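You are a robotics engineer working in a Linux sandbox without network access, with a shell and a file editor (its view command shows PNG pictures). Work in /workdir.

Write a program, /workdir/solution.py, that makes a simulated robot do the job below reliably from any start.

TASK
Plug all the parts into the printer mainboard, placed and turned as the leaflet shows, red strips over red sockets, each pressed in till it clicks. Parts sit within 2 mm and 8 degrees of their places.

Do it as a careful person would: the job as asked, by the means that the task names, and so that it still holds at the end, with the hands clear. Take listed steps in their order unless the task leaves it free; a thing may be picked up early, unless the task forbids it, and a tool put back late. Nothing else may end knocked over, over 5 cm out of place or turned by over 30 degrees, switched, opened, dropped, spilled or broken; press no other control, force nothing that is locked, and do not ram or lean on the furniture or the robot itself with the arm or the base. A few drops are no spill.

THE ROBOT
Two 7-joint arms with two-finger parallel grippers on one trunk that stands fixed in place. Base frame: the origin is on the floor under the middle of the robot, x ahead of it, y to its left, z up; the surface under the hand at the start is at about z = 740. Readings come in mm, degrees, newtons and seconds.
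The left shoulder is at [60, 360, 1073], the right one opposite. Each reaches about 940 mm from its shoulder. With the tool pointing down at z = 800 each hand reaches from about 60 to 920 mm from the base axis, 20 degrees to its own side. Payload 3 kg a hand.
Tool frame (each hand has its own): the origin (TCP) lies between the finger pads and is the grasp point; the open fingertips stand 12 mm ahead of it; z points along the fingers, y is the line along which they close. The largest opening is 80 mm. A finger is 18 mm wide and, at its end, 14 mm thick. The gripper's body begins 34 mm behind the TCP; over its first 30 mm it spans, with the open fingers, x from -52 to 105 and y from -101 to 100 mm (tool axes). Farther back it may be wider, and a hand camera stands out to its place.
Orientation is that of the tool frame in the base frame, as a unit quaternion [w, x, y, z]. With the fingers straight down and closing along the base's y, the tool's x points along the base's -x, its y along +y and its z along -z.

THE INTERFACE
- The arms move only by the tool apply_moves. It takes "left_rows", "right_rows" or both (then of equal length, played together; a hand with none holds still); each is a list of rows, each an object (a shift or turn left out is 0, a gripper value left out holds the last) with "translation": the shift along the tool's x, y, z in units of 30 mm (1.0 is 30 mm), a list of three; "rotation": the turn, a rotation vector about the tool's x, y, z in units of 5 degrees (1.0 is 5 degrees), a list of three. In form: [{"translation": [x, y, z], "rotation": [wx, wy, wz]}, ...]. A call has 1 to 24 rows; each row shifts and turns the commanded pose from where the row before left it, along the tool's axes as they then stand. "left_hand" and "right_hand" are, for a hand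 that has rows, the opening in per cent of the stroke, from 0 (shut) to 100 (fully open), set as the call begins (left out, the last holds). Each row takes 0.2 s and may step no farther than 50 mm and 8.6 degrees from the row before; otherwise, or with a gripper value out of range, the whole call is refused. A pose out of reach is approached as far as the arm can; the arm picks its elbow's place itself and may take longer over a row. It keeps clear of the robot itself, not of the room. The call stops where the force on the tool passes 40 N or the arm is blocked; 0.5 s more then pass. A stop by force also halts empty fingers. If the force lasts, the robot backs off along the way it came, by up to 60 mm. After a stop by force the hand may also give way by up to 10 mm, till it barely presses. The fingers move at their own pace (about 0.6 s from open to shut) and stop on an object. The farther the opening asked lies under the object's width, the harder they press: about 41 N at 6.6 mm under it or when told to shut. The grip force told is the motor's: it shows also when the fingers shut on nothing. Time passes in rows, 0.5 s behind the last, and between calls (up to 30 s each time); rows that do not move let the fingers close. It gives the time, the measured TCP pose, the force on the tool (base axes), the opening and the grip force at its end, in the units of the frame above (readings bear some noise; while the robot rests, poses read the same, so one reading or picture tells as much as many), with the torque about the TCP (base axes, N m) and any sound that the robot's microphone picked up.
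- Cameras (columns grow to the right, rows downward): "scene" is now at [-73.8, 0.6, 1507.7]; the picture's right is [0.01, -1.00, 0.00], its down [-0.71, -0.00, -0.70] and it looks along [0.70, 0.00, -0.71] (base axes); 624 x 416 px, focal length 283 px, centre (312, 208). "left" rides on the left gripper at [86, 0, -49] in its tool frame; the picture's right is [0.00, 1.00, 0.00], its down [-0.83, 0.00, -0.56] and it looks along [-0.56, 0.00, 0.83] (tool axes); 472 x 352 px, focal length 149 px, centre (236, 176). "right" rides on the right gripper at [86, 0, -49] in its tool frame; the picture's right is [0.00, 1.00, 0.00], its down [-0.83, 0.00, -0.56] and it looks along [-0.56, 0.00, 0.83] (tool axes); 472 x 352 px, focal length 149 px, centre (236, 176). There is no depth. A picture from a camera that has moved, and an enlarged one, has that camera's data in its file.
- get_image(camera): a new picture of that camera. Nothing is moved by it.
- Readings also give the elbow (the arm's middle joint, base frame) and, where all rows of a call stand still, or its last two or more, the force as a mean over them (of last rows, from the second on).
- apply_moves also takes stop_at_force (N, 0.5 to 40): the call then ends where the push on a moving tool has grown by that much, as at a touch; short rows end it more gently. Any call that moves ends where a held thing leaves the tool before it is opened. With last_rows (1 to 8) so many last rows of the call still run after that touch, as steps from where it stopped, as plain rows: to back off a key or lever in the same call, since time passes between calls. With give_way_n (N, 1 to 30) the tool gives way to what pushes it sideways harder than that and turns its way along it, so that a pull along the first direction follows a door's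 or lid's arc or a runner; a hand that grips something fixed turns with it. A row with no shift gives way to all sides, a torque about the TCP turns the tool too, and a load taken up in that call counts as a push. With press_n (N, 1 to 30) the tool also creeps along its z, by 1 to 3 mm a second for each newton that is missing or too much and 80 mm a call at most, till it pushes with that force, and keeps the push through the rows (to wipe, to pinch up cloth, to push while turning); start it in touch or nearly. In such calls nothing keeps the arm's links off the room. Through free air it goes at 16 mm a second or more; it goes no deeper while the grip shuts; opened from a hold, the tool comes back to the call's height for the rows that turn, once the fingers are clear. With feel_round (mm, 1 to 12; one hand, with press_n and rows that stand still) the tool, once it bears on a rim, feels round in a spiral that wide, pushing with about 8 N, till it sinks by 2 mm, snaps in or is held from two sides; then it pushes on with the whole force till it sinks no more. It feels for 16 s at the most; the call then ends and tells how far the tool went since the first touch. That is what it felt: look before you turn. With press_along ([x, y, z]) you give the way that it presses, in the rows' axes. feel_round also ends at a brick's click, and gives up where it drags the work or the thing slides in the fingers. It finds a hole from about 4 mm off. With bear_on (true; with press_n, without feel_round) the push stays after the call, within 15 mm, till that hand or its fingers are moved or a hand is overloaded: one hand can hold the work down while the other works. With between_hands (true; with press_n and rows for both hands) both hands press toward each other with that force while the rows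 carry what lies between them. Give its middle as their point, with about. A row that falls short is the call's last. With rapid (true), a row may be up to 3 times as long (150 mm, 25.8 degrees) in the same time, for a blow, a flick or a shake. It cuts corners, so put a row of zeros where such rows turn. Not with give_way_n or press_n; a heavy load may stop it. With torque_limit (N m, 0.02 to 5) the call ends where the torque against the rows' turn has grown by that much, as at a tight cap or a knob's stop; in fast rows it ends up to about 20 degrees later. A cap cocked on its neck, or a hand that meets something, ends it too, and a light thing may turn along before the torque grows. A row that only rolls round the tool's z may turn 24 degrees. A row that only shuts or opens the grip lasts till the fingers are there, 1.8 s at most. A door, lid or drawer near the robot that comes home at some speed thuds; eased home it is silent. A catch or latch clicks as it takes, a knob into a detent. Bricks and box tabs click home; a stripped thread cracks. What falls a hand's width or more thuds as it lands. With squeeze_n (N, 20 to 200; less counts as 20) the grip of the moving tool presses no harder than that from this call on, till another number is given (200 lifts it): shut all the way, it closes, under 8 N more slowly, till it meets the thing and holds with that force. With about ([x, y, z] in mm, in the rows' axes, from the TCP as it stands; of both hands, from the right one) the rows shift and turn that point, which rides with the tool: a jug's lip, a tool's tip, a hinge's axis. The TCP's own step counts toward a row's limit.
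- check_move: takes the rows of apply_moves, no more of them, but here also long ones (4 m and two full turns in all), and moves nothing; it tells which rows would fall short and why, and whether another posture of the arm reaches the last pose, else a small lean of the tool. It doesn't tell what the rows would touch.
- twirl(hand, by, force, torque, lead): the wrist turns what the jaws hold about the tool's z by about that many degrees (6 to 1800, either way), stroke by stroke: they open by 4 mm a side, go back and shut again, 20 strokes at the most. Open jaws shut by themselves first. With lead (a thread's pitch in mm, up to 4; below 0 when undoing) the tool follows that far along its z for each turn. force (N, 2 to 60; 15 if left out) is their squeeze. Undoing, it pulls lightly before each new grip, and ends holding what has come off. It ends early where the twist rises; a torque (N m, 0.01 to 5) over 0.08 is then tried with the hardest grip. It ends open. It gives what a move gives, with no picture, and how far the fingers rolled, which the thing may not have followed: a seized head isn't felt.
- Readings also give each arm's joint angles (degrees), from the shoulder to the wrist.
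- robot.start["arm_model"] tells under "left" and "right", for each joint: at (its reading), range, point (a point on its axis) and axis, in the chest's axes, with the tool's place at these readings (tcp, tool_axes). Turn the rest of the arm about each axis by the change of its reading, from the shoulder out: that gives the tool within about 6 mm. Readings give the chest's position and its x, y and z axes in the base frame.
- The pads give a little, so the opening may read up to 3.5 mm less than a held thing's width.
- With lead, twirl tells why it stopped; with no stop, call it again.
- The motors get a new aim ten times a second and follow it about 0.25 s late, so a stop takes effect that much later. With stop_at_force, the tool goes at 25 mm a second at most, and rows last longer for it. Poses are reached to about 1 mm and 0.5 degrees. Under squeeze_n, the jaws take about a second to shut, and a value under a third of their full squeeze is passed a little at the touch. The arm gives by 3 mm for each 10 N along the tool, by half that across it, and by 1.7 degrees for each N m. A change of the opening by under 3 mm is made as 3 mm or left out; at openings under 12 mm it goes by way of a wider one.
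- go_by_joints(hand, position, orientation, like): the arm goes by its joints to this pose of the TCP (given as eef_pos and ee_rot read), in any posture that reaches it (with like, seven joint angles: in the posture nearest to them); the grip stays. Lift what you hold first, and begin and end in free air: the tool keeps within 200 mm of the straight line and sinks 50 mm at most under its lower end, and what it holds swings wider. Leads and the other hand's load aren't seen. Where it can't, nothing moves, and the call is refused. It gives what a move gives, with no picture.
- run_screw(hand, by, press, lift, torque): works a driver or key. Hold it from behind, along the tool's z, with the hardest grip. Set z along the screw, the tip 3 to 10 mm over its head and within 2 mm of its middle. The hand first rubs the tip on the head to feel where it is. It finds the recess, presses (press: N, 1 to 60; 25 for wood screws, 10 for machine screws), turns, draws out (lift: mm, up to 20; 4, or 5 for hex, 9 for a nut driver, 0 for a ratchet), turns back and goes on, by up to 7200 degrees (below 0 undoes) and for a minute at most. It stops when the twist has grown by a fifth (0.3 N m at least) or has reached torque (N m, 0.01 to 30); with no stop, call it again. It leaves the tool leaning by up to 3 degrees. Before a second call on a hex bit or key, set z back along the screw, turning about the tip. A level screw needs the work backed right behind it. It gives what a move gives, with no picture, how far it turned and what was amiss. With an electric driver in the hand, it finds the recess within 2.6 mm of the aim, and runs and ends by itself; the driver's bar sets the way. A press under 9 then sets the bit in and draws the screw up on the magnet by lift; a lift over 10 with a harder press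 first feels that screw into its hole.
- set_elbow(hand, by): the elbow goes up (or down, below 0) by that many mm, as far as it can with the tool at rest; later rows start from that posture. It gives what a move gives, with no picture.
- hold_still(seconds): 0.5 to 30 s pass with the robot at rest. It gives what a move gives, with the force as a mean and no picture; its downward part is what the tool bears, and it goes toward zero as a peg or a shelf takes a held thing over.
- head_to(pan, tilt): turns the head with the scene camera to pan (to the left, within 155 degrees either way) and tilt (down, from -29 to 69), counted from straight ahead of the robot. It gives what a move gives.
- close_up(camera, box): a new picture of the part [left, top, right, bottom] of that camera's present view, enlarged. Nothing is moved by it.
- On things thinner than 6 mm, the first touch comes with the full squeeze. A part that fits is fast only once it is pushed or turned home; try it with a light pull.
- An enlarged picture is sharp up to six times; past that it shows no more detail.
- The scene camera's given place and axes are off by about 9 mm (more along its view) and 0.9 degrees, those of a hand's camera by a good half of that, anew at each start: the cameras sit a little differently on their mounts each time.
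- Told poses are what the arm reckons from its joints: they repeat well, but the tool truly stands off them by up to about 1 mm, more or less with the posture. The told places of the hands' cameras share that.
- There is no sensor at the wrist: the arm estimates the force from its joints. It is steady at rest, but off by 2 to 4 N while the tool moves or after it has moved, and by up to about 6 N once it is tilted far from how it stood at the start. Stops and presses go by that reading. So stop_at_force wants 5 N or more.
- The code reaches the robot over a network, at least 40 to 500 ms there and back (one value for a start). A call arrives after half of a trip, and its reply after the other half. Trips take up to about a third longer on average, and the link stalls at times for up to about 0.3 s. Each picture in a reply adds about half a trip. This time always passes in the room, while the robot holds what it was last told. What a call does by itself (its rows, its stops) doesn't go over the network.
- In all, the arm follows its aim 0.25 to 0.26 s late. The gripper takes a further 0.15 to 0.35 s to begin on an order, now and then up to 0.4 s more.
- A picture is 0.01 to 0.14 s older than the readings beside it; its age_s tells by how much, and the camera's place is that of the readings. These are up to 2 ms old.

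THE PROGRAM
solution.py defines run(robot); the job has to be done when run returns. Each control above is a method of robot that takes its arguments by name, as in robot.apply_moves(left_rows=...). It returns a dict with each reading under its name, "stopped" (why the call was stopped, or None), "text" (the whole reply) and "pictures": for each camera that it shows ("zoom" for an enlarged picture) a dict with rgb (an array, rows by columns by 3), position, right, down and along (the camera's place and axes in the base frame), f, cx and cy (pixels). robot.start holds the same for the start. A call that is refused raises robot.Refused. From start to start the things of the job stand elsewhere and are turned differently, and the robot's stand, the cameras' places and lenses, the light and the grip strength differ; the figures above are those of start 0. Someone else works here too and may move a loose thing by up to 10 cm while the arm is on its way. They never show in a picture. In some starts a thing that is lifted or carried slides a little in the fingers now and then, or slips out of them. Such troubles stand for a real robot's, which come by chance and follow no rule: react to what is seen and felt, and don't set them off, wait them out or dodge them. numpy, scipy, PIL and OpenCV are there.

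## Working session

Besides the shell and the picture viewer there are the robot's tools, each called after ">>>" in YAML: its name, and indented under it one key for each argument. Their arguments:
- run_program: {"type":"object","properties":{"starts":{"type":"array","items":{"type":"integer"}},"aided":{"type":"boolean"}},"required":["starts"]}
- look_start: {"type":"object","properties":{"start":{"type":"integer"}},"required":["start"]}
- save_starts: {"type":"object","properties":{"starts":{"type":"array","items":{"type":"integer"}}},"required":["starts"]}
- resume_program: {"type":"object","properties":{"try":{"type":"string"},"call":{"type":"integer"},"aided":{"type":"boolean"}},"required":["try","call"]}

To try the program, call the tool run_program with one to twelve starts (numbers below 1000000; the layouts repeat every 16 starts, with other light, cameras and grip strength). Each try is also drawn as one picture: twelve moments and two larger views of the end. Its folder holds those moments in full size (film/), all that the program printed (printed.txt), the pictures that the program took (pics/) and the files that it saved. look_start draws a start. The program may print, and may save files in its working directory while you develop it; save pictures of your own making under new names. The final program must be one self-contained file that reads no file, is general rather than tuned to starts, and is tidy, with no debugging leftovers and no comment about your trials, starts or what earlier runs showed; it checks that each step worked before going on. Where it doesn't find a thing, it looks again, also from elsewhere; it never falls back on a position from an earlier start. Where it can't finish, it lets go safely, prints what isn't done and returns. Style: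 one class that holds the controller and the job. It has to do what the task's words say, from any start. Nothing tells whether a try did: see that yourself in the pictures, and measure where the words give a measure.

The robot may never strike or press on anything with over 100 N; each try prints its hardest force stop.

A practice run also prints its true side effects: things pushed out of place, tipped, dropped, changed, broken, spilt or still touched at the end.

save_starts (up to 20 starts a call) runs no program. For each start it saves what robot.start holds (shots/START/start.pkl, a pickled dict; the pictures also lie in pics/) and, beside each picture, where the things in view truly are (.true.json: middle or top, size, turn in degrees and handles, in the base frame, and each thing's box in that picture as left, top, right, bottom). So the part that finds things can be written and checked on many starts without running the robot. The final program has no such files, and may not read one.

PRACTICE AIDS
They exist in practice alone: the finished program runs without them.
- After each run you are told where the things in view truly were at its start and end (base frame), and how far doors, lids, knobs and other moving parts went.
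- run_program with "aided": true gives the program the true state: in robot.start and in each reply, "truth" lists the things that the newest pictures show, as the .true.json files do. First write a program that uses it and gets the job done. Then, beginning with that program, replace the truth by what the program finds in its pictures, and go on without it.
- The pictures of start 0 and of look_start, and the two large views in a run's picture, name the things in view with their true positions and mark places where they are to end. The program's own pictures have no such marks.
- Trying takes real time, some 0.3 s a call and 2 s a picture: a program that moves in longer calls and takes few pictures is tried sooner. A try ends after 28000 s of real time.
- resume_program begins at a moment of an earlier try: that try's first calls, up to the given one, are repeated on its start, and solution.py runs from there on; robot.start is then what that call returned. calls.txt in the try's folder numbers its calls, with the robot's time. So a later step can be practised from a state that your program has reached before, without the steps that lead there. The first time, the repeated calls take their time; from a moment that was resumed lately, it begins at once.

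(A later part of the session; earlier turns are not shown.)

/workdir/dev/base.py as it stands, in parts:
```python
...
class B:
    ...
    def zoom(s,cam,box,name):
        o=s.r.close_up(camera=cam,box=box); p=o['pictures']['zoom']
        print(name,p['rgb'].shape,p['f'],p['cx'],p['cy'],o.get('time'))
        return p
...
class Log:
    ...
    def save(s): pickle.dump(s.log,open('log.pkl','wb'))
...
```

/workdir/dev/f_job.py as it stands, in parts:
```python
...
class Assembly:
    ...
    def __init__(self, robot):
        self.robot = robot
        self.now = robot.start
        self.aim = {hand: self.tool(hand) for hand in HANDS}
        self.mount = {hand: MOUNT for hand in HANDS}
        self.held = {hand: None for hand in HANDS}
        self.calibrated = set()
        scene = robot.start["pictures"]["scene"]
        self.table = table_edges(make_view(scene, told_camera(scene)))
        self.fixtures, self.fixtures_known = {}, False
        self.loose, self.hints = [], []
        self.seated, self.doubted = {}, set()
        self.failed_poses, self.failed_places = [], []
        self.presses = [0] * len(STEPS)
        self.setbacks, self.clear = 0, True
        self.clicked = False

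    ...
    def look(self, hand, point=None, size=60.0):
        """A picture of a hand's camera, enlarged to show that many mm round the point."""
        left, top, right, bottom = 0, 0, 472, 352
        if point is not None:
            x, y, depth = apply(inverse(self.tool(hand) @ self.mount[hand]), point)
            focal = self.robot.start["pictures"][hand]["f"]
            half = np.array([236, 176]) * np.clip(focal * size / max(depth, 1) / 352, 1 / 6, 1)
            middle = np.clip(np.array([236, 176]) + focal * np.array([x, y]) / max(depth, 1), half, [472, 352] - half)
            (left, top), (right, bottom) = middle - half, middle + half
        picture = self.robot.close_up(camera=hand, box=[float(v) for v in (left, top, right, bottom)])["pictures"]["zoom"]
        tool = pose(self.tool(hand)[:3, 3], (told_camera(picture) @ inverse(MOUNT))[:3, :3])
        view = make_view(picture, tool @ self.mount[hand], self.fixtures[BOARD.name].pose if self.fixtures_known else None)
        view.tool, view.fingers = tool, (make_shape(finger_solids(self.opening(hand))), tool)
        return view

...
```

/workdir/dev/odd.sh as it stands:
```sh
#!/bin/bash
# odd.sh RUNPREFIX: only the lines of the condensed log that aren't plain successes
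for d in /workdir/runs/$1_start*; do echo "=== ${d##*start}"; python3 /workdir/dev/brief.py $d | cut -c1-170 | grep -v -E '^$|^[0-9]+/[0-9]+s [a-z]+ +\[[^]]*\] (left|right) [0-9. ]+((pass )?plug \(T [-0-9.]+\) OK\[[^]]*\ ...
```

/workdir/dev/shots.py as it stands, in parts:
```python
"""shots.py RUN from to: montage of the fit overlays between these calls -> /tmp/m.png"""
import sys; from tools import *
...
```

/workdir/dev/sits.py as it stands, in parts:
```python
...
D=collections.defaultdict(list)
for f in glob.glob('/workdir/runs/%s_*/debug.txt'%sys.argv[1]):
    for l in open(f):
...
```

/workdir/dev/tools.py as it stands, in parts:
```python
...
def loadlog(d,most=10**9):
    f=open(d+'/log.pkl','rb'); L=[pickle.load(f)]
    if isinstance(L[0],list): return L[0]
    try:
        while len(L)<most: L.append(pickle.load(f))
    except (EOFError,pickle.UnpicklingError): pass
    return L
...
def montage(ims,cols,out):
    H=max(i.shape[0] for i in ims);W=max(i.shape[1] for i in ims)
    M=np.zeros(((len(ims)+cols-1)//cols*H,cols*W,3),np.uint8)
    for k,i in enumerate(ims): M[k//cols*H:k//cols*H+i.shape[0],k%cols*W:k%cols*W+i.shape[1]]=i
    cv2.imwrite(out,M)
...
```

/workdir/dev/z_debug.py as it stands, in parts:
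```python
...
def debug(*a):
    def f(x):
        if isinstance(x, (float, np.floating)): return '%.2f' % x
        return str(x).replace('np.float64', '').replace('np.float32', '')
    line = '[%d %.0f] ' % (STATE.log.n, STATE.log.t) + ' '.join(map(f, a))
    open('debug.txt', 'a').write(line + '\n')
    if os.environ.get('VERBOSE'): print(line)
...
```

>>> run_program:
  starts: [85,74,70,90,91,92,93,94]

```text
start 85: the program ran to its end; ended at 1878 s after 1120 calls; force stops 0; side effects: none; picture: runs/020_start85/film.png
truly, at the start (base frame, mm): printer mainboard middle [716.0, 17.0, 752.0], turned -99.0 degrees; stepper driver middle [834.0, 3.0, 747.0], turned 111.0 degrees; stepper driver middle [813.0, -240.0, 757.0], turned 90.0 degrees; stepper driver middle [787.0, -374.0, 747.0], turned -65.0 degrees; stepper driver middle [725.0, -122.0, 747.0], turned 70.0 degrees; stepper driver middle [737.0, -240.0, 757.0], turned -90.0 degrees; wireless module middle [803.0, -280.0, 751.0], turned -4.0 degrees; heater relay middle [863.0, 229.0, 752.0], turned -2.0 degrees; memory card middle [735.0, 178.0, 760.0], turned -90.0 degrees; terminal block middle [643.0, 156.0, 746.0], turned 89.0 degrees; terminal block middle [907.0, 368.0, 746.0], turned -95.0 degrees; blade fuse middle [772.0, 182.0, 746.0], turned -94.0 degrees; blade fuse middle [777.0, 271.0, 756.0], turned -90.0 degrees; driver tray middle [775.0, -240.0, 746.0], turned -90.0 degrees
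truly, at the end (base frame, mm): printer mainboard middle [718.0, 18.0, 752.0], turned -99.0 degrees; stepper driver middle [749.0, -3.0, 766.0], turned -99.0 degrees; stepper driver middle [744.0, -32.0, 766.0], turned -99.0 degrees; stepper driver middle [740.0, -61.0, 766.0], turned -99.0 degrees; wireless module middle [681.0, -45.0, 761.0], turned -99.0 degrees; heater relay middle [712.0, 21.0, 765.0], turned 81.0 degrees; memory card middle [669.0, -5.0, 769.0], turned -99.0 degrees; terminal block middle [763.0, 86.0, 766.0], turned 81.0 degrees; blade fuse middle [690.0, 98.0, 764.0], turned -100.0 degrees; blade fuse middle [685.0, 64.0, 764.0], turned -100.0 degrees; driver tray middle [775.0, -240.0, 746.0], turned -90.0 degrees; fuse tray middle [775.0, 239.0, 748.0], turned -90.0 degrees; gearbox base middle [680.0, 420.0, 540.0], turned -90.0 degrees
All parts are plugged in.

start 74: the program ran to its end; ended at 1586 s after 1098 calls; force stops 0; side effects: none; picture: runs/020_start74/film.png
truly, at the start (base frame, mm): printer mainboard middle [698.0, 42.0, 752.0], turned -94.0 degrees; stepper driver middle [583.0, -66.0, 747.0], turned -121.0 degrees; stepper driver middle [763.0, -190.0, 757.0], turned 90.0 degrees; stepper driver middle [727.0, -246.0, 751.0], turned -69.0 degrees; stepper driver middle [824.0, 118.0, 747.0], turned 170.0 degrees; stepper driver middle [687.0, -190.0, 757.0], turned -90.0 degrees; wireless module middle [804.0, -42.0, 747.0], turned -109.0 degrees; heater relay middle [778.0, 260.0, 752.0], turned -100.0 degrees; memory card middle [685.0, 228.0, 760.0], turned -90.0 degrees; terminal block middle [727.0, 463.0, 746.0], turned 4.0 degrees; terminal block middle [716.0, 362.0, 750.0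], turned -83.0 degrees; blade fuse middle [530.0, 416.0, 742.0], turned 151.0 degrees; blade fuse middle [727.0, 321.0, 756.0], turned -90.0 degrees; blade fuse middle [618.0, 411.0, 742.0], turned -143.0 degrees; fuse tray middle [725.0, 290.0, 748.0], turned -90.0 degrees; driver tray middle [725.0, -190.0, 746.0], turned -90.0 degrees
truly, at the end (base frame, mm): printer mainboard middle [699.0, 42.0, 752.0], turned -94.0 degrees; stepper driver middle [728.0, -34.0, 766.0], turned -94.0 degrees; stepper driver middle [730.0, -5.0, 766.0], turned -93.0 degrees; stepper driver middle [735.0, 82.0, 766.0], turned -94.0 degrees; stepper driver middle [733.0, 53.0, 766.0], turned -93.0 degrees; stepper driver middle [731.0, 24.0, 766.0], turned -94.0 degrees; wireless module middle [669.0, -24.0, 761.0], turned -93.0 degrees; heater relay middle [693.0, 45.0, 765.0], turned -94.0 degrees; memory card middle [653.0, 15.0, 768.0], turned -93.0 degrees; terminal block middle [737.0, 115.0, 766.0], turned 87.0 degrees; terminal block middle [701.0, 117.0, 766.0], turned -94.0 degrees; blade fuse middle [663.0, 120.0, 764.0], turned -93.0 degrees; blade fuse middle [661.0, 85.0, 764.0], turned -94.0 degrees; blade fuse middle [659.0, 52.0, 764.0], turned -93.0 degrees; fuse tray middle [725.0, 286.0, 748.0], turned -90.0 degrees; driver tray middle [725.0, -190.0, 746.0], turned -90.0 degrees
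All parts are plugged in.

start 70: the program ran to its end; ended at 1274 s after 967 calls; force stops 0; side effects: none; picture: runs/020_start70/film.png
truly, at the start (base frame, mm): printer mainboard middle [632.0, 38.0, 752.0], turned -89.0 degrees; stepper driver middle [811.0, -313.0, 747.0], turned -88.0 degrees; stepper driver middle [713.0, -190.0, 757.0], turned 90.0 degrees; stepper driver middle [485.0, -197.0, 747.0], turned 173.0 degrees; stepper driver middle [683.0, -267.0, 751.0], turned 24.0 degrees; stepper driver middle [637.0, -190.0, 757.0], turned -90.0 degrees; wireless module middle [432.0, 35.0, 747.0], turned -176.0 degrees; heater relay middle [661.0, 164.0, 748.0], turned -5.0 degrees; memory card middle [635.0, 228.0, 760.0], turned -90.0 degrees; terminal block middle [913.0, 317.0, 746.0], turned -119.0 degrees; terminal block middle [734.0, 477.0, 746.0], turned -13.0 degrees; blade fuse middle [484.0, 233.0, 742.0], turned -91.0 degrees; blade fuse middle [677.0, 321.0, 756.0], turned -90.0 degrees; blade fuse middle [466.0, 161.0, 742.0], turned 77.0 degrees; fuse tray middle [675.0, 290.0, 748.0], turned -90.0 degrees; driver tray middle [675.0, -190.0, 746.0], turned -90.0 degrees
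truly, at the end (base frame, mm): printer mainboard middle [632.0, 39.0, 752.0], turned -88.0 degrees; stepper driver middle [667.0, -5.0, 766.0], turned -88.0 degrees; stepper driver middle [665.0, 53.0, 766.0], turned -88.0 degrees; stepper driver middle [666.0, 24.0, 766.0], turned -88.0 degrees; stepper driver middle [668.0, -34.0, 766.0], turned -88.0 degrees; stepper driver middle [664.0, 82.0, 766.0], turned -88.0 degrees; wireless module middle [608.0, -30.0, 761.0], turned -88.0 degrees; heater relay middle [626.0, 40.0, 765.0], turned 92.0 degrees; memory card middle [589.0, 7.0, 769.0], turned -89.0 degrees; terminal block middle [627.0, 114.0, 766.0], turned 92.0 degrees; terminal block middle [663.0, 115.0, 766.0], turned 92.0 degrees; blade fuse middle [589.0, 112.0, 764.0], turned 93.0 degrees; blade fuse middle [591.0, 44.0, 764.0], turned 93.0 degrees; fuse tray middle [675.0, 290.0, 748.0], turned -90.0 degrees; driver tray middle [674.0, -190.0, 746.0], turned -90.0 degrees
All parts are plugged in.

start 90: the program ran to its end; ended at 1584 s after 1059 calls; force stops 0; side effects: none; picture: runs/020_start90/film.png
truly, at the start (base frame, mm): printer mainboard middle [698.0, 42.0, 752.0], turned -94.0 degrees; stepper driver middle [583.0, -66.0, 747.0], turned -121.0 degrees; stepper driver middle [763.0, -190.0, 757.0], turned 90.0 degrees; stepper driver middle [727.0, -246.0, 751.0], turned -69.0 degrees; stepper driver middle [824.0, 118.0, 747.0], turned 170.0 degrees; stepper driver middle [687.0, -190.0, 757.0], turned -90.0 degrees; wireless module middle [804.0, -42.0, 747.0], turned -109.0 degrees; heater relay middle [778.0, 261.0, 752.0], turned -100.0 degrees; memory card middle [685.0, 228.0, 760.0],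 turned -90.0 degrees; terminal block middle [727.0, 463.0, 746.0], turned 4.0 degrees; terminal block middle [716.0, 362.0, 750.0], turned -83.0 degrees; blade fuse middle [530.0, 416.0, 742.0], turned 151.0 degrees; blade fuse middle [618.0, 411.0, 742.0], turned -143.0 degrees; driver tray middle [725.0, -190.0, 746.0], turned -90.0 degrees; fuse tray middle [725.0, 290.0, 748.0], turned -90.0 degrees
truly, at the end (base frame, mm): printer mainboard middle [699.0, 42.0, 752.0], turned -94.0 degrees; stepper driver middle [728.0, -34.0, 766.0], turned -94.0 degrees; stepper driver middle [730.0, -5.0, 766.0], turned -94.0 degrees; stepper driver middle [736.0, 82.0, 766.0], turned -94.0 degrees; stepper driver middle [734.0, 53.0, 766.0], turned -94.0 degrees; stepper driver middle [732.0, 24.0, 766.0], turned -94.0 degrees; wireless module middle [669.0, -24.0, 761.0], turned -94.0 degrees; heater relay middle [693.0, 45.0, 765.0], turned 86.0 degrees; memory card middle [653.0, 15.0, 768.0], turned -95.0 degrees; terminal block middle [702.0, 117.0, 766.0], turned 86.0 degrees; terminal block middle [738.0, 115.0, 766.0], turned 86.0 degrees; blade fuse middle [664.0, 120.0, 764.0], turned -94.0 degrees; blade fuse middle [659.0, 52.0, 764.0], turned -93.0 degrees; fuse tray middle [725.0, 288.0, 748.0], turned -90.0 degrees; driver tray middle [724.0, -190.0, 746.0], turned -90.0 degrees
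All parts are plugged in.

start 91: the program ran to its end; ended at 1435 s after 1081 calls; force stops 0; side effects: none; picture: runs/020_start91/film.png
truly, at the start (base frame, mm): printer mainboard middle [696.0, 77.0, 752.0], turned -87.0 degrees; stepper driver middle [540.0, 19.0, 747.0], turned 172.0 degrees; stepper driver middle [763.0, -140.0, 757.0], turned 90.0 degrees; stepper driver middle [790.0, -60.0, 751.0], turned 1.0 degrees; stepper driver middle [523.0, -178.0, 747.0], turned -143.0 degrees; stepper driver middle [687.0, -140.0, 757.0], turned -90.0 degrees; wireless module middle [804.0, -263.0, 747.0], turned 149.0 degrees; heater relay middle [813.0, 59.0, 748.0], turned 73.0 degrees; memory card middle [685.0, 278.0, 760.0], turned -90.0 degrees; terminal block middle [597.0, 296.0, 746.0], turned 42.0 degrees; terminal block middle [564.0, 439.0, 746.0], turned -148.0 degrees; blade fuse middle [730.0, 223.0, 742.0], turned -25.0 degrees; blade fuse middle [821.0, 252.0, 742.0], turned 89.0 degrees; driver tray middle [725.0, -140.0, 746.0], turned -90.0 degrees; fuse tray middle [725.0, 340.0, 748.0], turned -90.0 degrees
truly, at the end (base frame, mm): printer mainboard middle [638.0, 87.0, 752.0], turned -87.0 degrees; stepper driver middle [675.0, 43.0, 766.0], turned -87.0 degrees; stepper driver middle [673.0, 72.0, 766.0], turned -87.0 degrees; stepper driver middle [676.0, 14.0, 766.0], turned -87.0 degrees; stepper driver middle [670.0, 130.0, 766.0], turned -87.0 degrees; stepper driver middle [672.0, 101.0, 766.0], turned -88.0 degrees; wireless module middle [616.0, 17.0, 761.0], turned -87.0 degrees; heater relay middle [633.0, 88.0, 765.0], turned 93.0 degrees; memory card middle [596.0, 55.0, 768.0], turned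 -88.0 degrees; terminal block middle [633.0, 161.0, 766.0], turned -88.0 degrees; terminal block middle [669.0, 163.0, 766.0], turned 92.0 degrees; blade fuse middle [595.0, 160.0, 764.0], turned -87.0 degrees; fuse tray middle [725.0, 340.0, 748.0], turned -90.0 degrees
All parts are plugged in.

start 92: the program ran to its end; ended at 1540 s after 1088 calls; force stops 0; side effects: none; picture: runs/020_start92/film.png
truly, at the start (base frame, mm): printer mainboard middle [619.0, 164.0, 752.0], turned -91.0 degrees; stepper driver middle [873.0, -82.0, 747.0], turned 163.0 degrees; stepper driver middle [713.0, -90.0, 757.0], turned 90.0 degrees; stepper driver middle [490.0, 10.0, 747.0], turned -151.0 degrees; stepper driver middle [822.0, -152.0, 747.0], turned 73.0 degrees; stepper driver middle [637.0, -90.0, 757.0], turned -90.0 degrees; wireless module middle [560.0, -64.0, 747.0], turned -148.0 degrees; heater relay middle [522.0, 485.0, 748.0], turned -142.0 degrees; memory card middle [635.0, 328.0, 760.0], turned -90.0 degrees; terminal block middle [538.0, 376.0, 746.0], turned 64.0 degrees; terminal block middle [565.0, 499.0, 746.0], turned -89.0 degrees; blade fuse middle [732.0, 562.0, 742.0], turned -92.0 degrees; blade fuse middle [677.0, 421.0, 756.0], turned -90.0 degrees; blade fuse middle [748.0, 295.0, 751.0], turned -136.0 degrees; driver tray middle [675.0, -90.0, 746.0], turned -90.0 degrees; fuse tray middle [675.0, 390.0, 748.0], turned -90.0 degrees
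truly, at the end (base frame, mm): printer mainboard middle [619.0, 164.0, 752.0], turned -91.0 degrees; stepper driver middle [652.0, 89.0, 766.0], turned -90.0 degrees; stepper driver middle [653.0, 147.0, 766.0], turned -91.0 degrees; stepper driver middle [654.0, 205.0, 766.0], turned -91.0 degrees; stepper driver middle [653.0, 118.0, 766.0], turned -91.0 degrees; wireless module middle [592.0, 96.0, 761.0], turned -91.0 degrees; heater relay middle [614.0, 166.0, 765.0], turned -91.0 degrees; memory card middle [575.0, 135.0, 768.0], turned -91.0 degrees; terminal block middle [619.0, 239.0, 766.0], turned 89.0 degrees; terminal block middle [655.0, 238.0, 766.0], turned 89.0 degrees; fuse tray middle [676.0, 391.0, 748.0], turned -89.0 degrees
All parts are plugged in.

start 93: the program ran to its end; ended at 1608 s after 1113 calls; force stops 0; side effects: none; picture: runs/020_start93/film.png
truly, at the start (base frame, mm): printer mainboard middle [600.0, 0.0, 752.0], turned -90.0 degrees; stepper driver middle [694.0, -110.0, 747.0], turned -124.0 degrees; stepper driver middle [663.0, -240.0, 757.0], turned 90.0 degrees; stepper driver middle [466.0, -61.0, 747.0], turned 65.0 degrees; stepper driver middle [731.0, -307.0, 747.0], turned 96.0 degrees; stepper driver middle [587.0, -240.0, 757.0], turned -90.0 degrees; wireless module middle [545.0, -330.0, 749.0], turned 20.0 degrees; heater relay middle [561.0, 132.0, 748.0], turned -25.0 degrees; memory card middle [583.0, 180.0, 760.0], turned -94.0 degrees; terminal block middle [606.0, 125.0, 746.0], turned -86.0 degrees; terminal block middle [722.0, 242.0, 750.0], turned 43.0 degrees; blade fuse middle [428.0, 271.0, 742.0], turned 158.0 degrees; blade fuse middle [631.0, 270.0, 756.0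], turned -94.0 degrees; blade fuse middle [566.0, 337.0, 751.0], turned 176.0 degrees; fuse tray middle [627.0, 239.0, 748.0], turned -94.0 degrees; driver tray middle [625.0, -240.0, 746.0], turned -90.0 degrees
truly, at the end (base frame, mm): printer mainboard middle [598.0, 2.0, 752.0], turned -90.0 degrees; stepper driver middle [632.0, -73.0, 766.0], turned -90.0 degrees; stepper driver middle [632.0, 14.0, 766.0], turned -91.0 degrees; stepper driver middle [632.0, -15.0, 766.0], turned -90.0 degrees; stepper driver middle [632.0, -44.0, 766.0], turned -90.0 degrees; stepper driver middle [633.0, 43.0, 766.0], turned -90.0 degrees; wireless module middle [572.0, -66.0, 762.0], turned -91.0 degrees; heater relay middle [593.0, 4.0, 765.0], turned 90.0 degrees; memory card middle [554.0, -28.0, 768.0], turned -90.0 degrees; terminal block middle [597.0, 77.0, 766.0], turned -91.0 degrees; terminal block middle [633.0, 76.0, 766.0], turned 89.0 degrees; blade fuse middle [559.0, 77.0, 764.0], turned 89.0 degrees; blade fuse middle [559.0, 43.0, 764.0], turned -91.0 degrees; blade fuse middle [558.0, 9.0, 764.0], turned 89.0 degrees; driver tray middle [628.0, -241.0, 746.0], turned -89.0 degrees; fuse tray middle [631.0, 239.0, 748.0], turned -95.0 degrees
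All parts are plugged in.

start 94: the program ran to its end; ended at 1417 s after 968 calls; force stops 0; side effects: none; picture: runs/020_start94/film.png
truly, at the start (base frame, mm): printer mainboard middle [600.0, 50.0, 752.0], turned -90.0 degrees; stepper driver middle [729.0, 100.0, 747.0], turned -152.0 degrees; stepper driver middle [663.0, -190.0, 757.0], turned 90.0 degrees; stepper driver middle [583.0, -342.0, 747.0], turned 29.0 degrees; stepper driver middle [789.0, -188.0, 747.0], turned 98.0 degrees; stepper driver middle [587.0, -190.0, 757.0], turned -90.0 degrees; wireless module middle [475.0, -51.0, 747.0], turned 102.0 degrees; heater relay middle [462.0, 188.0, 748.0], turned -106.0 degrees; memory card middle [585.0, 228.0, 760.0], turned -90.0 degrees; terminal block middle [623.0, 245.0, 750.0], turned -54.0 degrees; terminal block middle [612.0, 174.0, 746.0], turned 86.0 degrees; blade fuse middle [643.0, 488.0, 742.0], turned 34.0 degrees; blade fuse middle [627.0, 321.0, 756.0], turned -90.0 degrees; blade fuse middle [810.0, 335.0, 742.0], turned 24.0 degrees; fuse tray middle [625.0, 290.0, 748.0], turned -90.0 degrees; driver tray middle [625.0, -190.0, 746.0], turned -90.0 degrees
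truly, at the end (base frame, mm): printer mainboard middle [598.0, 50.0, 752.0], turned -90.0 degrees; stepper driver middle [632.0, -24.0, 766.0], turned -90.0 degrees; stepper driver middle [632.0, 63.0, 766.0], turned -90.0 degrees; stepper driver middle [632.0, 34.0, 766.0], turned -90.0 degrees; stepper driver middle [632.0, 5.0, 766.0], turned -90.0 degrees; stepper driver middle [632.0, 92.0, 766.0], turned -90.0 degrees; wireless module middle [572.0, -18.0, 762.0], turned -90.0 degrees; heater relay middle [592.0, 52.0, 765.0], turned 90.0 degrees; memory card middle [554.0, 20.0, 769.0], turned -90.0 degrees; terminal block middle [632.0, 125.0, 766.0], turned -90.0 degrees; terminal block middle [596.0, 125.0, 766.0], turned -90.0 degrees; blade fuse middle [558.0, 125.0, 764.0], turned 90.0 degrees; blade fuse middle [558.0, 91.0, 764.0], turned -91.0 degrees; fuse tray middle [625.0, 290.0, 748.0], turned -90.0 degrees; driver tray middle [626.0, -190.0, 746.0], turned -90.0 degrees
All parts are plugged in.
```

```bash
cd /workdir && bash dev/odd.sh 020 | cut -c1-200 | head -60; cat > dev/ends.py <<'E'
"""ends.py RUNPREFIX: the last whole-board picture of each start -> /tmp/m.png"""
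import sys,glob,re; from tools import *
ims=[]
for d in sorted(glob.glob('/workdir/runs/%s_start*'%sys.argv[1])):
    L=loadlog(d); ks=[k for k,e in enumerate(L) if e[0]=='close_up']
    wide=[k for k in ks[-34:] if 60<L[k][1]['box'][2]-L[k][1]['box'][0]]
    k=ks[-25] if len(sys.argv)<3 else ks[-int(sys.argv[2])]
    n=int(re.findall(r'\[(\d+) \d+\] refit mainboard [\d.]+ \[\([\d.]+\), ',open(d+'/debug.txt').read())[-1]); k=n-1
    im=np.ascontiguousarray(L[k][2]['pictures']['zoom']['rgb'][::-1,::-1,::-1])[30:330,36:436].copy(); cv2.putText(im,d.split('start')[-1],(3,16),0,.6,(255,0,255),2); ims.append(im)
montage(ims,4,'/tmp/m.png')
E
python3 dev/ends.py 020 2>&1 | tail -3
```

```text
=== 70
=== 74
 572 !! advance Run something is in the way of setting the terminal block down 
=== 85
142/250s stepp [ 737. -239 755] right 16.00 
 155 !! advance Run the fingers missed the stepper driver 
856/1464s blue [776 272 756] left 16.00 1 plug (T 0.08) OK[] sweep 
=== 90
=== 91
98/159s stepp [ 687 -139 757] right 16.00 plug 
 117 !! advance Run the mainboard isn't where it was plug (T 0.04) press (F 0.57) OK[] 
=== 92
=== 93
335/486s stepp [ 694 -108 747] left 9.57 28 pass plug 
 369 !! advance Run a move was stopped: stopped in row 17 (right hand): the held thing left the to 
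604/885s termi [721 243 749] left 11.16 2 pass plug 
 638 !! advance Run a move was stopped: stopped in row 9 (right hand): the held thing left the too 
=== 94
```

View /tmp/m.png

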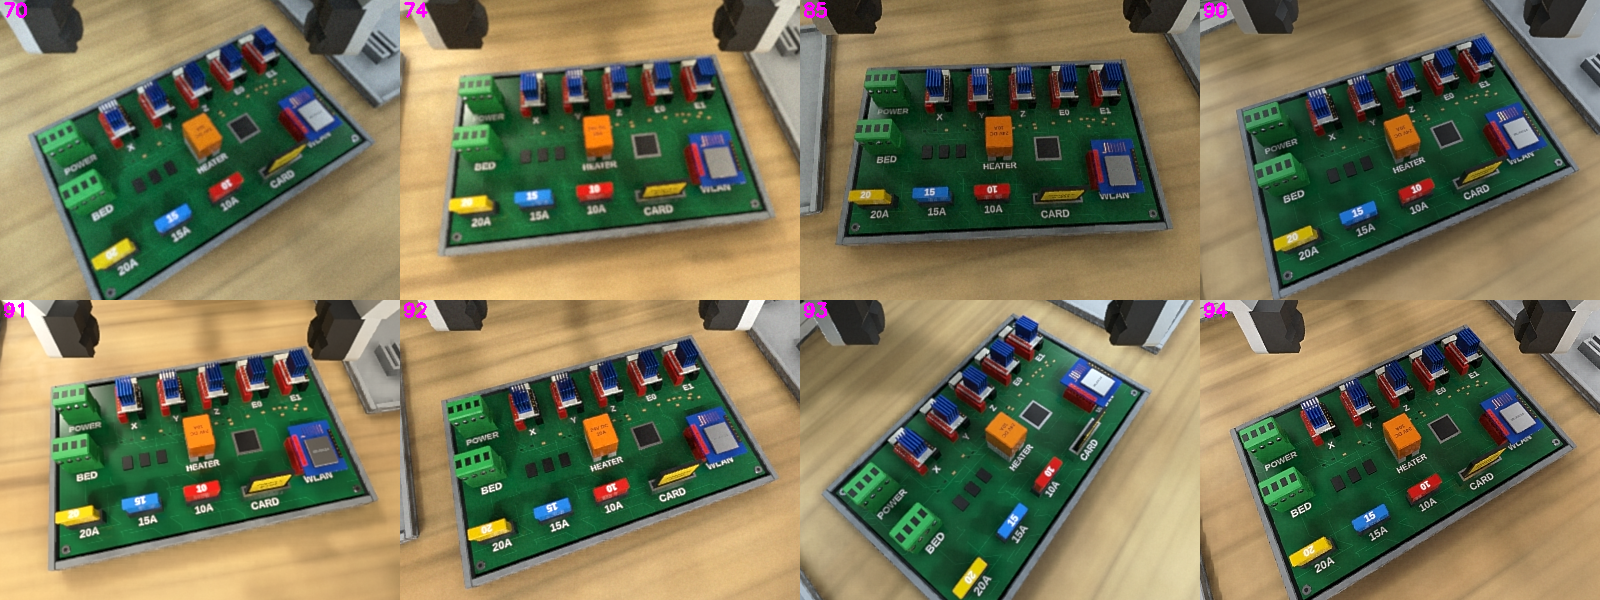

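```bash
cd /workdir && ls runs/004_start1/pics | head -60 | tr '\n' ' '; ls /tmp/*.png | head -30; python3 - <<'E'
from PIL import Image
import glob
fs=sorted(glob.glob('runs/004_start1/pics/*zoom.png'))
print(len(fs))
n=len(fs); cols=5
m=Image.new('RGB',(300*cols,224*((n+cols-1)//cols)))
for i,f in enumerate(fs): m.paste(Image.open(f).rotate(180).resize((300,224)),((i%cols)*300,(i//cols)*224))
m.save('/tmp/m.png')
E
```

```text
000_left.json 000_left.png 000_right.json 000_right.png 000_scene.json 000_scene.png 005_right.json 005_right.png 006_zoom.json 006_zoom.png 007_zoom.json 007_zoom.png 008_zoom.json 008_zoom.png 009_zoom.json 009_zoom.png 010_zoom.json 010_zoom.png 011_zoom.json 011_zoom.png 012_zoom.json 012_zoom.png 013_zoom.json 013_zoom.png 017_right.json 017_right.png 018_zoom.json 018_zoom.png 019_zoom.json 019_zoom.png 020_zoom.json 020_zoom.png 021_zoom.json 021_zoom.png 022_zoom.json 022_zoom.png 023_zoom.json 023_zoom.png 024_zoom.json 024_zoom.png 026_zoom.json 026_zoom.png 027_zoom.json 027_zoom.png 029_zoom.json 029_zoom.png 030_zoom.json 030_zoom.png 031_zoom.json 031_zoom.png 032_zoom.json 032_zoom.png /tmp/a.png
/tmp/b.png
/tmp/c.png
/tmp/m.png
/tmp/m2.png
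21
```

View /tmp/m.png

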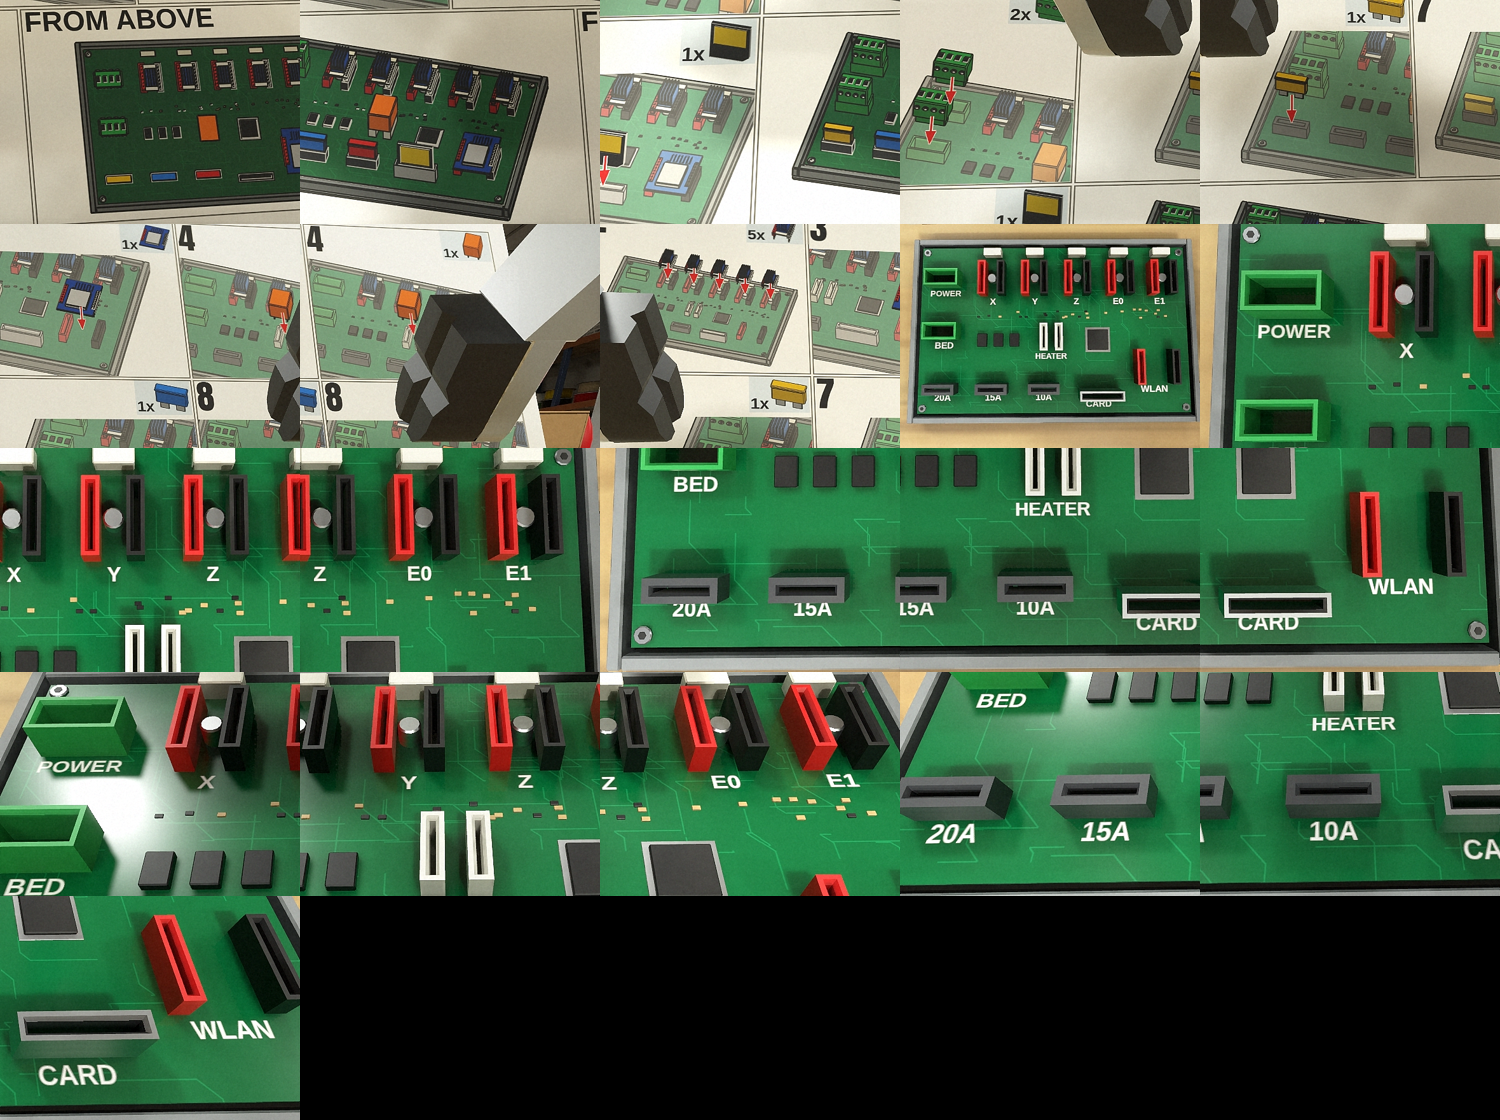

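```bash
cd /workdir && cat > dev/win.sh <<'E'
#!/bin/bash
# win.sh RUN a b: debug lines between two calls
awk -v a=$2 -v b=$3 '{n=substr($1,2)+0} n>=a && n<=b' /workdir/runs/$1/debug.txt | grep -v -E "  push|refit mainboard 0.[5-9][0-9] \[\([0-9.]+\)\]|\] side " | cut -c1-${4:-190}
E
chmod +x dev/win.sh; dev/win.sh 020_start74 540 600 | head -40; echo; dev/win.sh 020_start85 140 160 | head; echo; dev/win.sh 020_start91 98 190 | head -50
```

```text
[549 803] REPLY snap 
[549 803] pushed True 0.36 [-2.7 -3.1 18.3]
[550 804] ERROR heater relay [-0.22  0.03  0.16] (0, 0)
[555 809] SITS heater relay None 0.84 133.55 360.70 264.80 [-0.41 -0.09  0.64] [-0.36 -0.33  0.18]
[555 809] SEATED heater relay []
[555 809] PICK terminal block [716.26 361.79 750.56] left 4 28.42 [  0.   -10.2   16.17] [0. 1. 0.] [ 0. -0. -1.]
[558 818] again terminal block 0.78 363.90 [-0.67  0.34 -0.38] [-0.09  0.02  0.12]
[564 828] approached [-0.38 -0.28 -0.61]
[565 828] again terminal block 0.57 329.56 [ 0.11 -0.   -0.11] [ 0.02 -0.03  0.03]
[567 830] gripped 19.60 20.42 27.60 [0.6 0.7 3.2]
[570 834] in hand 1 terminal block 0.72 19.60 [-0.23 -0.11  0.31] [-0.22 -0.18  0.81] along 0.35
[570 834] place [(11.2), (11.2), (11.2), (11.2), (11.2), (10.7), (11.2), (11.2), (11.2), (11.2), (11.2), (11.2)]
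[570 834] PUT DOWN terminal block [489.98  66.54 757.65] [-0.  0. -1.]
[572 842] REPLY None stopped in row 10 (left hand): the held thing left the tool; the commanded pose is now the measured one
[572 842] approached [  0.8   -0.85 -22.35]
[572 842] SETBACK advance Run something is in the way of setting the terminal block down
[579 853] rough [(array([697.,  43.]), -93), (array([893.,  -6.]), -81), (array([729., 276.]), -81), (array([ 719., -186.]), -101)]
[582 861] refit mainboard 0.65 [(0.65), (0.64), (0.59), (0.62), (0.61), (0.64)] [-0.37  0.17 -0.63] [-0.01 -0.01 -0.49]
[584 865] refit leaflet 0.79 [(0.79), (0.79), (0.79), (0.79), (0.79), (0.79)] [-5.06 -6.71  0.86] [ 0.01  0.12 -0.69]
[586 869] refit fuse tray 0.71 [(0.14), (0.71), (0.46), (0.71), (0.71), (0.26)] [-10.4   -2.32  -0.74] [-0.02 -0.   -9.26]
[589 875] refit driver tray 0.76 [(0.19), (0.76), (0.47), (0.76), (0.42), (0.46)] [2.02 6.8  0.07] [-0.04  0.05 11.57]
[589 875] fixtures [(array([697.6,  43.1, 739.4]), (-93.5)), (array([885.2,  -2.1, 740.9]), (-81.3)), (array([724.8, 285.5, 739.3]), (-90.0)), (array([ 724.9, -189.6,  740.1]), (-89.7))]
[592 883] refit mainboard 0.66 [(0.66), (0.65), (0.59), (0.63), (0.62), (0.66)] [ 0.01 -0.09  0.06] [-0.01  0.02  0.  ]
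[596 890] inspect green [485.64 100.03 738.72] [('terminal block', (0.59), 121)]
[596 890]   -> terminal block [480.22 103.88 746.87] 86.03
[596 890] PICK terminal block [726.84 462.47 746.56] left 4 32.09 [-0.   -5.94  4.15] [0. 1. 0.] [ 0. -0. -1.]
[598 897] again terminal block 0.72 397.72 [ 0.14 -0.17 -0.36] [-0.02  0.08 -0.04]

[142 250] SITS stepper driver None 0.70 214.93 257.16 239.87 [-0.8  -0.03 -0.56] [-0.25  1.07  0.17]
[142 250] SEATED stepper driver []
[142 250] PICK stepper driver [ 737.   -239.57  755.25] right 16.00 22.00 [ 0.   0.  17.4] [-0.  0. -1.] [ 0.  0. -1.]
[145 258] again stepper driver 0.64 235.59 [0.43 1.05 0.01] [ 0.38 -0.01 -0.06]
[150 269] approached [-0.53  0.04  0.11]
[151 269] again stepper driver 0.59 223.50 [ 0.   -0.65  0.83] [-0.01  0.18  0.27]
[153 272] gripped 19.30 14.00 30.80 [0.3 0.  0. ]
[155 274] SETBACK advance Run the fingers missed the stepper driver
[160 285] rough [(array([718.,  16.]), -96), (array([945.,  -7.]), -83), (array([777., 244.]), -90), (array([ 780., -245.]), -89)]

[98 159] inspect blue [ 803.45 -265.35  743.89] [('wireless module', (0.69), 359)]
[98 159]   -> wireless module [ 804.18 -263.16  746.58] 0.00
[98 159] PICK stepper driver [ 687.24 -139.55  757.44] right 16.00 22.00 [ 0.   0.  17.4] [-0.  0. -1.] [ 0.  0. -1.]
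[100 163] again stepper driver 0.65 202.97 [-0.25 -0.46 -0.27] [ 0.35 -0.03  0.11]
[103 169] approached [-0.13  0.08 -0.28]
[104 169] again stepper driver 0.58 199.72 [ 0.05  0.1  -0.06] [0.17 0.11 0.06]
[106 171] gripped 13.10 14.00 38.30 [1.5 0.6 3.4]
[109 175] in hand 1 stepper driver 0.66 13.10 [ 1.86  0.12 -1.7 ] [-0.83  0.7  -1.16] along -2.51
[109 175] PLUG stepper driver right 3 0 20
[112 178] refit mainboard 0.09 [(0.09)] [ 0.88 -0.54 -1.03] [ 0.01 -0.02 -1.47]
[113 178] refit mainboard 0.37 [(0.1), (0.24), (0.37), (0.24), (0.19), (0.15)] [ 15.57 -55.84  -0.26] [0.01 0.12 0.7 ]
[116 182] refit mainboard 0.27 [(0.27)] [ 0.02 -0.16 -0.2 ] [ 0.03 -0.11  0.03]
[117 182] refit mainboard 0.25 [(0.25), (0.11), (0.17), (0.13), (0.16), (0.11)] [ 0.04 -0.16 -0.18] [ 0.03 -0.12  0.02]
[117 182] SETBACK advance Run the mainboard isn't where it was
[119 187] PLUG stepper driver right 0 0 20
[122 189] refit mainboard 0.46 [(0.46)] [ 0.19 -0.24 -0.16] [-0.01 -0.09 -0.04]
[123 189] refit mainboard 0.44 [(0.44), (0.44), (0.44), (0.25), (0.3), (0.29)] [-0.   -0.03  0.04] [-0.   -0.02 -0.04]
[126 195] refit mainboard 0.45 [(0.45)] [0.02 0.01 0.09] [-0.03  0.03  0.07]
[127 195] refit mainboard 0.42 [(0.42), (0.42), (0.42), (0.23), (0.26), (0.25)] [0.01 0.   0.04] [-0.01 -0.03 -0.  ]
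[128 195] in hand 2 stepper driver 0.61 13.10 [0.15 0.03 0.14] [0.88 0.14 1.06] along -0.03
[131 201] refit mainboard 0.45 [(0.45)] [-0.34 -0.06 -0.1 ] [-0.02 -0.02 -0.12]
[132 201] refit mainboard 0.42 [(0.42), (0.42), (0.23), (0.25), (0.27), (0.42)] [ 0.04 -0.01  0.06] [ 0.01 -0.04 -0.01]
[133 201] in hand 1 stepper driver 0.63 13.10 [-0.47 -0.04  0.33] [-0.22 -0.66 -0.1 ] along 0.58
[151 221] REPLY snap 
[151 221] pushed True 0.04 [-3.4 -5.2 17.8]
[152 222] ERROR stepper driver [0.21 0.11 0.05] (0, 0)
[156 226] refit mainboard 0.39 [(0.39)] [ 0.14  0.22 -0.1 ] [0.04 0.06 0.1 ]
[157 226] refit mainboard 0.63 [(0.38), (0.62), (0.63), (0.62), (0.34), (0.62)] [-28.96  -0.     0.  ] [-0.01 -0.09  0.01]
[158 226] SITS stepper driver None 0.17 49.17 -130.90 8.52 [-0.1  -0.11  0.03] [ 0.15 -0.06 -0.04]
[162 235] SITS stepper driver -40 0.15 50.48 -44.20 7.71 [-0.38  0.03 -0.  ] [ 0.12  0.08 -0.08]
[165 239] SITS stepper driver 40 0.19 60.50 -114.65 11.32 [-0.08 -0.26  0.01] [-0.02 -0.09 -0.06]
[168 242] rough [(array([641.,  88.]), -87), (array([891.,  67.]), -88), (array([730., 339.]), -67), (array([ 726., -140.]), -91)]
[171 250] refit mainboard 0.64 [(0.64), (0.64), (0.64), (0.64), (0.64), (0.64)] [ 0.15 -1.18 -0.02] [ 0.05  0.01 -0.09]
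[173 253] refit leaflet 0.74 [(0.74), (0.74), (0.74), (0.74), (0.74), (0.74)] [-7.01 -7.76  1.17] [ 0.05  0.1  -2.2 ]
[175 256] refit fuse tray 0.69 [(0.1), (0.68), (0.68), (0.68), (0.29), (0.69)] [-3.48 -3.73 -0.09] [  0.06  -0.02 -22.78]
[178 263] refit driver tray 0.71 [(0.71), (0.21), (0.33), (0.13), (0.45), (0.37)] [-0.44 -1.1  -0.41] [-0.05  0.08  1.06]
[178 263] fixtures [(array([639.4,  88. , 740. ]), (-87.1)), (array([882.6,  73.6, 741.2]), (-90.7)), (array([725.1, 340.9, 739.9]), (-90.3)), (array([ 725.3, -139.7,  739.6]), (-90.1))]
[183 273] inspect blue [671.74 102.85 772.16] [('stepper driver', (0.63), 197)]
[183 273]   -> stepper driver [672.67 102.72 765.46] 0.05
[183 273] PRESS stepper driver left 1
```

```bash
cd /workdir && python3 - <<'E'
import glob,re,numpy as np,collections
one=[];wide=[]
for d in sorted(glob.glob('runs/01[679]_start*')+glob.glob('runs/020_start*')):
    try: L=open(d+'/debug.txt').read().split('\n')
    except: continue
    for l in L:
        m=re.match(r'\[(\d+) \d+\] refit mainboard ([\d.]+) \[(.*?)\] \[(.*?)\]',l)
        if m:
            s=float(m[2]); n=m[3].count(',')
            (wide if n else one).append((s,d[5:],int(m[1]),m[3] if n else '',m[4]))
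print(len(one),np.percentile([s[0] for s in one],[1,2,5,10,50,90]))
print(len(wide),np.percentile([s[0] for s in wide],[1,2,5,10,50,90]))
c=collections.Counter(s[1] for s in one if s[0]<0.5); print(c)
for s in wide:
    if s[0]<0.53: print(s)
E
```

```text
1933 [0.5132 0.53   0.56   0.58   0.65   0.72  ]
309 [0.4216 0.49   0.58   0.61   0.68   0.74  ]
Counter({'020_start91': 6, '016_start58': 1, '016_start69': 1, '017_start76': 1, '019_start85': 1})
(0.49, '016_start58', 280, '(0.49), (0.49), (0.49), (0.49), (0.34), (0.48)', '0.12 0.05 0.09')
(0.49, '016_start58', 589, '(0.49), (0.12), (0.14), (0.14), (0.12), (0.13)', ' 0.1  -0.    0.05')
(0.49, '017_start76', 495, '(0.49), (0.48), (0.49), (0.45), (0.48), (0.32)', '-0.09 -0.01 -0.08')
(0.51, '017_start76', 851, '(0.51), (0.12), (0.12), (0.11), (0.12), (0.11)', ' 0.01 -0.   -0.  ')
(0.37, '020_start91', 113, '(0.1), (0.24), (0.37), (0.24), (0.19), (0.15)', ' 15.57 -55.84  -0.26')
(0.25, '020_start91', 117, '(0.25), (0.11), (0.17), (0.13), (0.16), (0.11)', ' 0.04 -0.16 -0.18')
(0.44, '020_start91', 123, '(0.44), (0.44), (0.44), (0.25), (0.3), (0.29)', '-0.   -0.03  0.04')
(0.42, '020_start91', 127, '(0.42), (0.42), (0.42), (0.23), (0.26), (0.25)', '0.01 0.   0.04')
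(0.42, '020_start91', 132, '(0.42), (0.42), (0.23), (0.25), (0.27), (0.42)', ' 0.04 -0.01  0.06')
(0.51, '020_start91', 490, '(0.51), (0.51), (0.51), (0.27), (0.49), (0.29)', '0.3  0.01 0.15')
```

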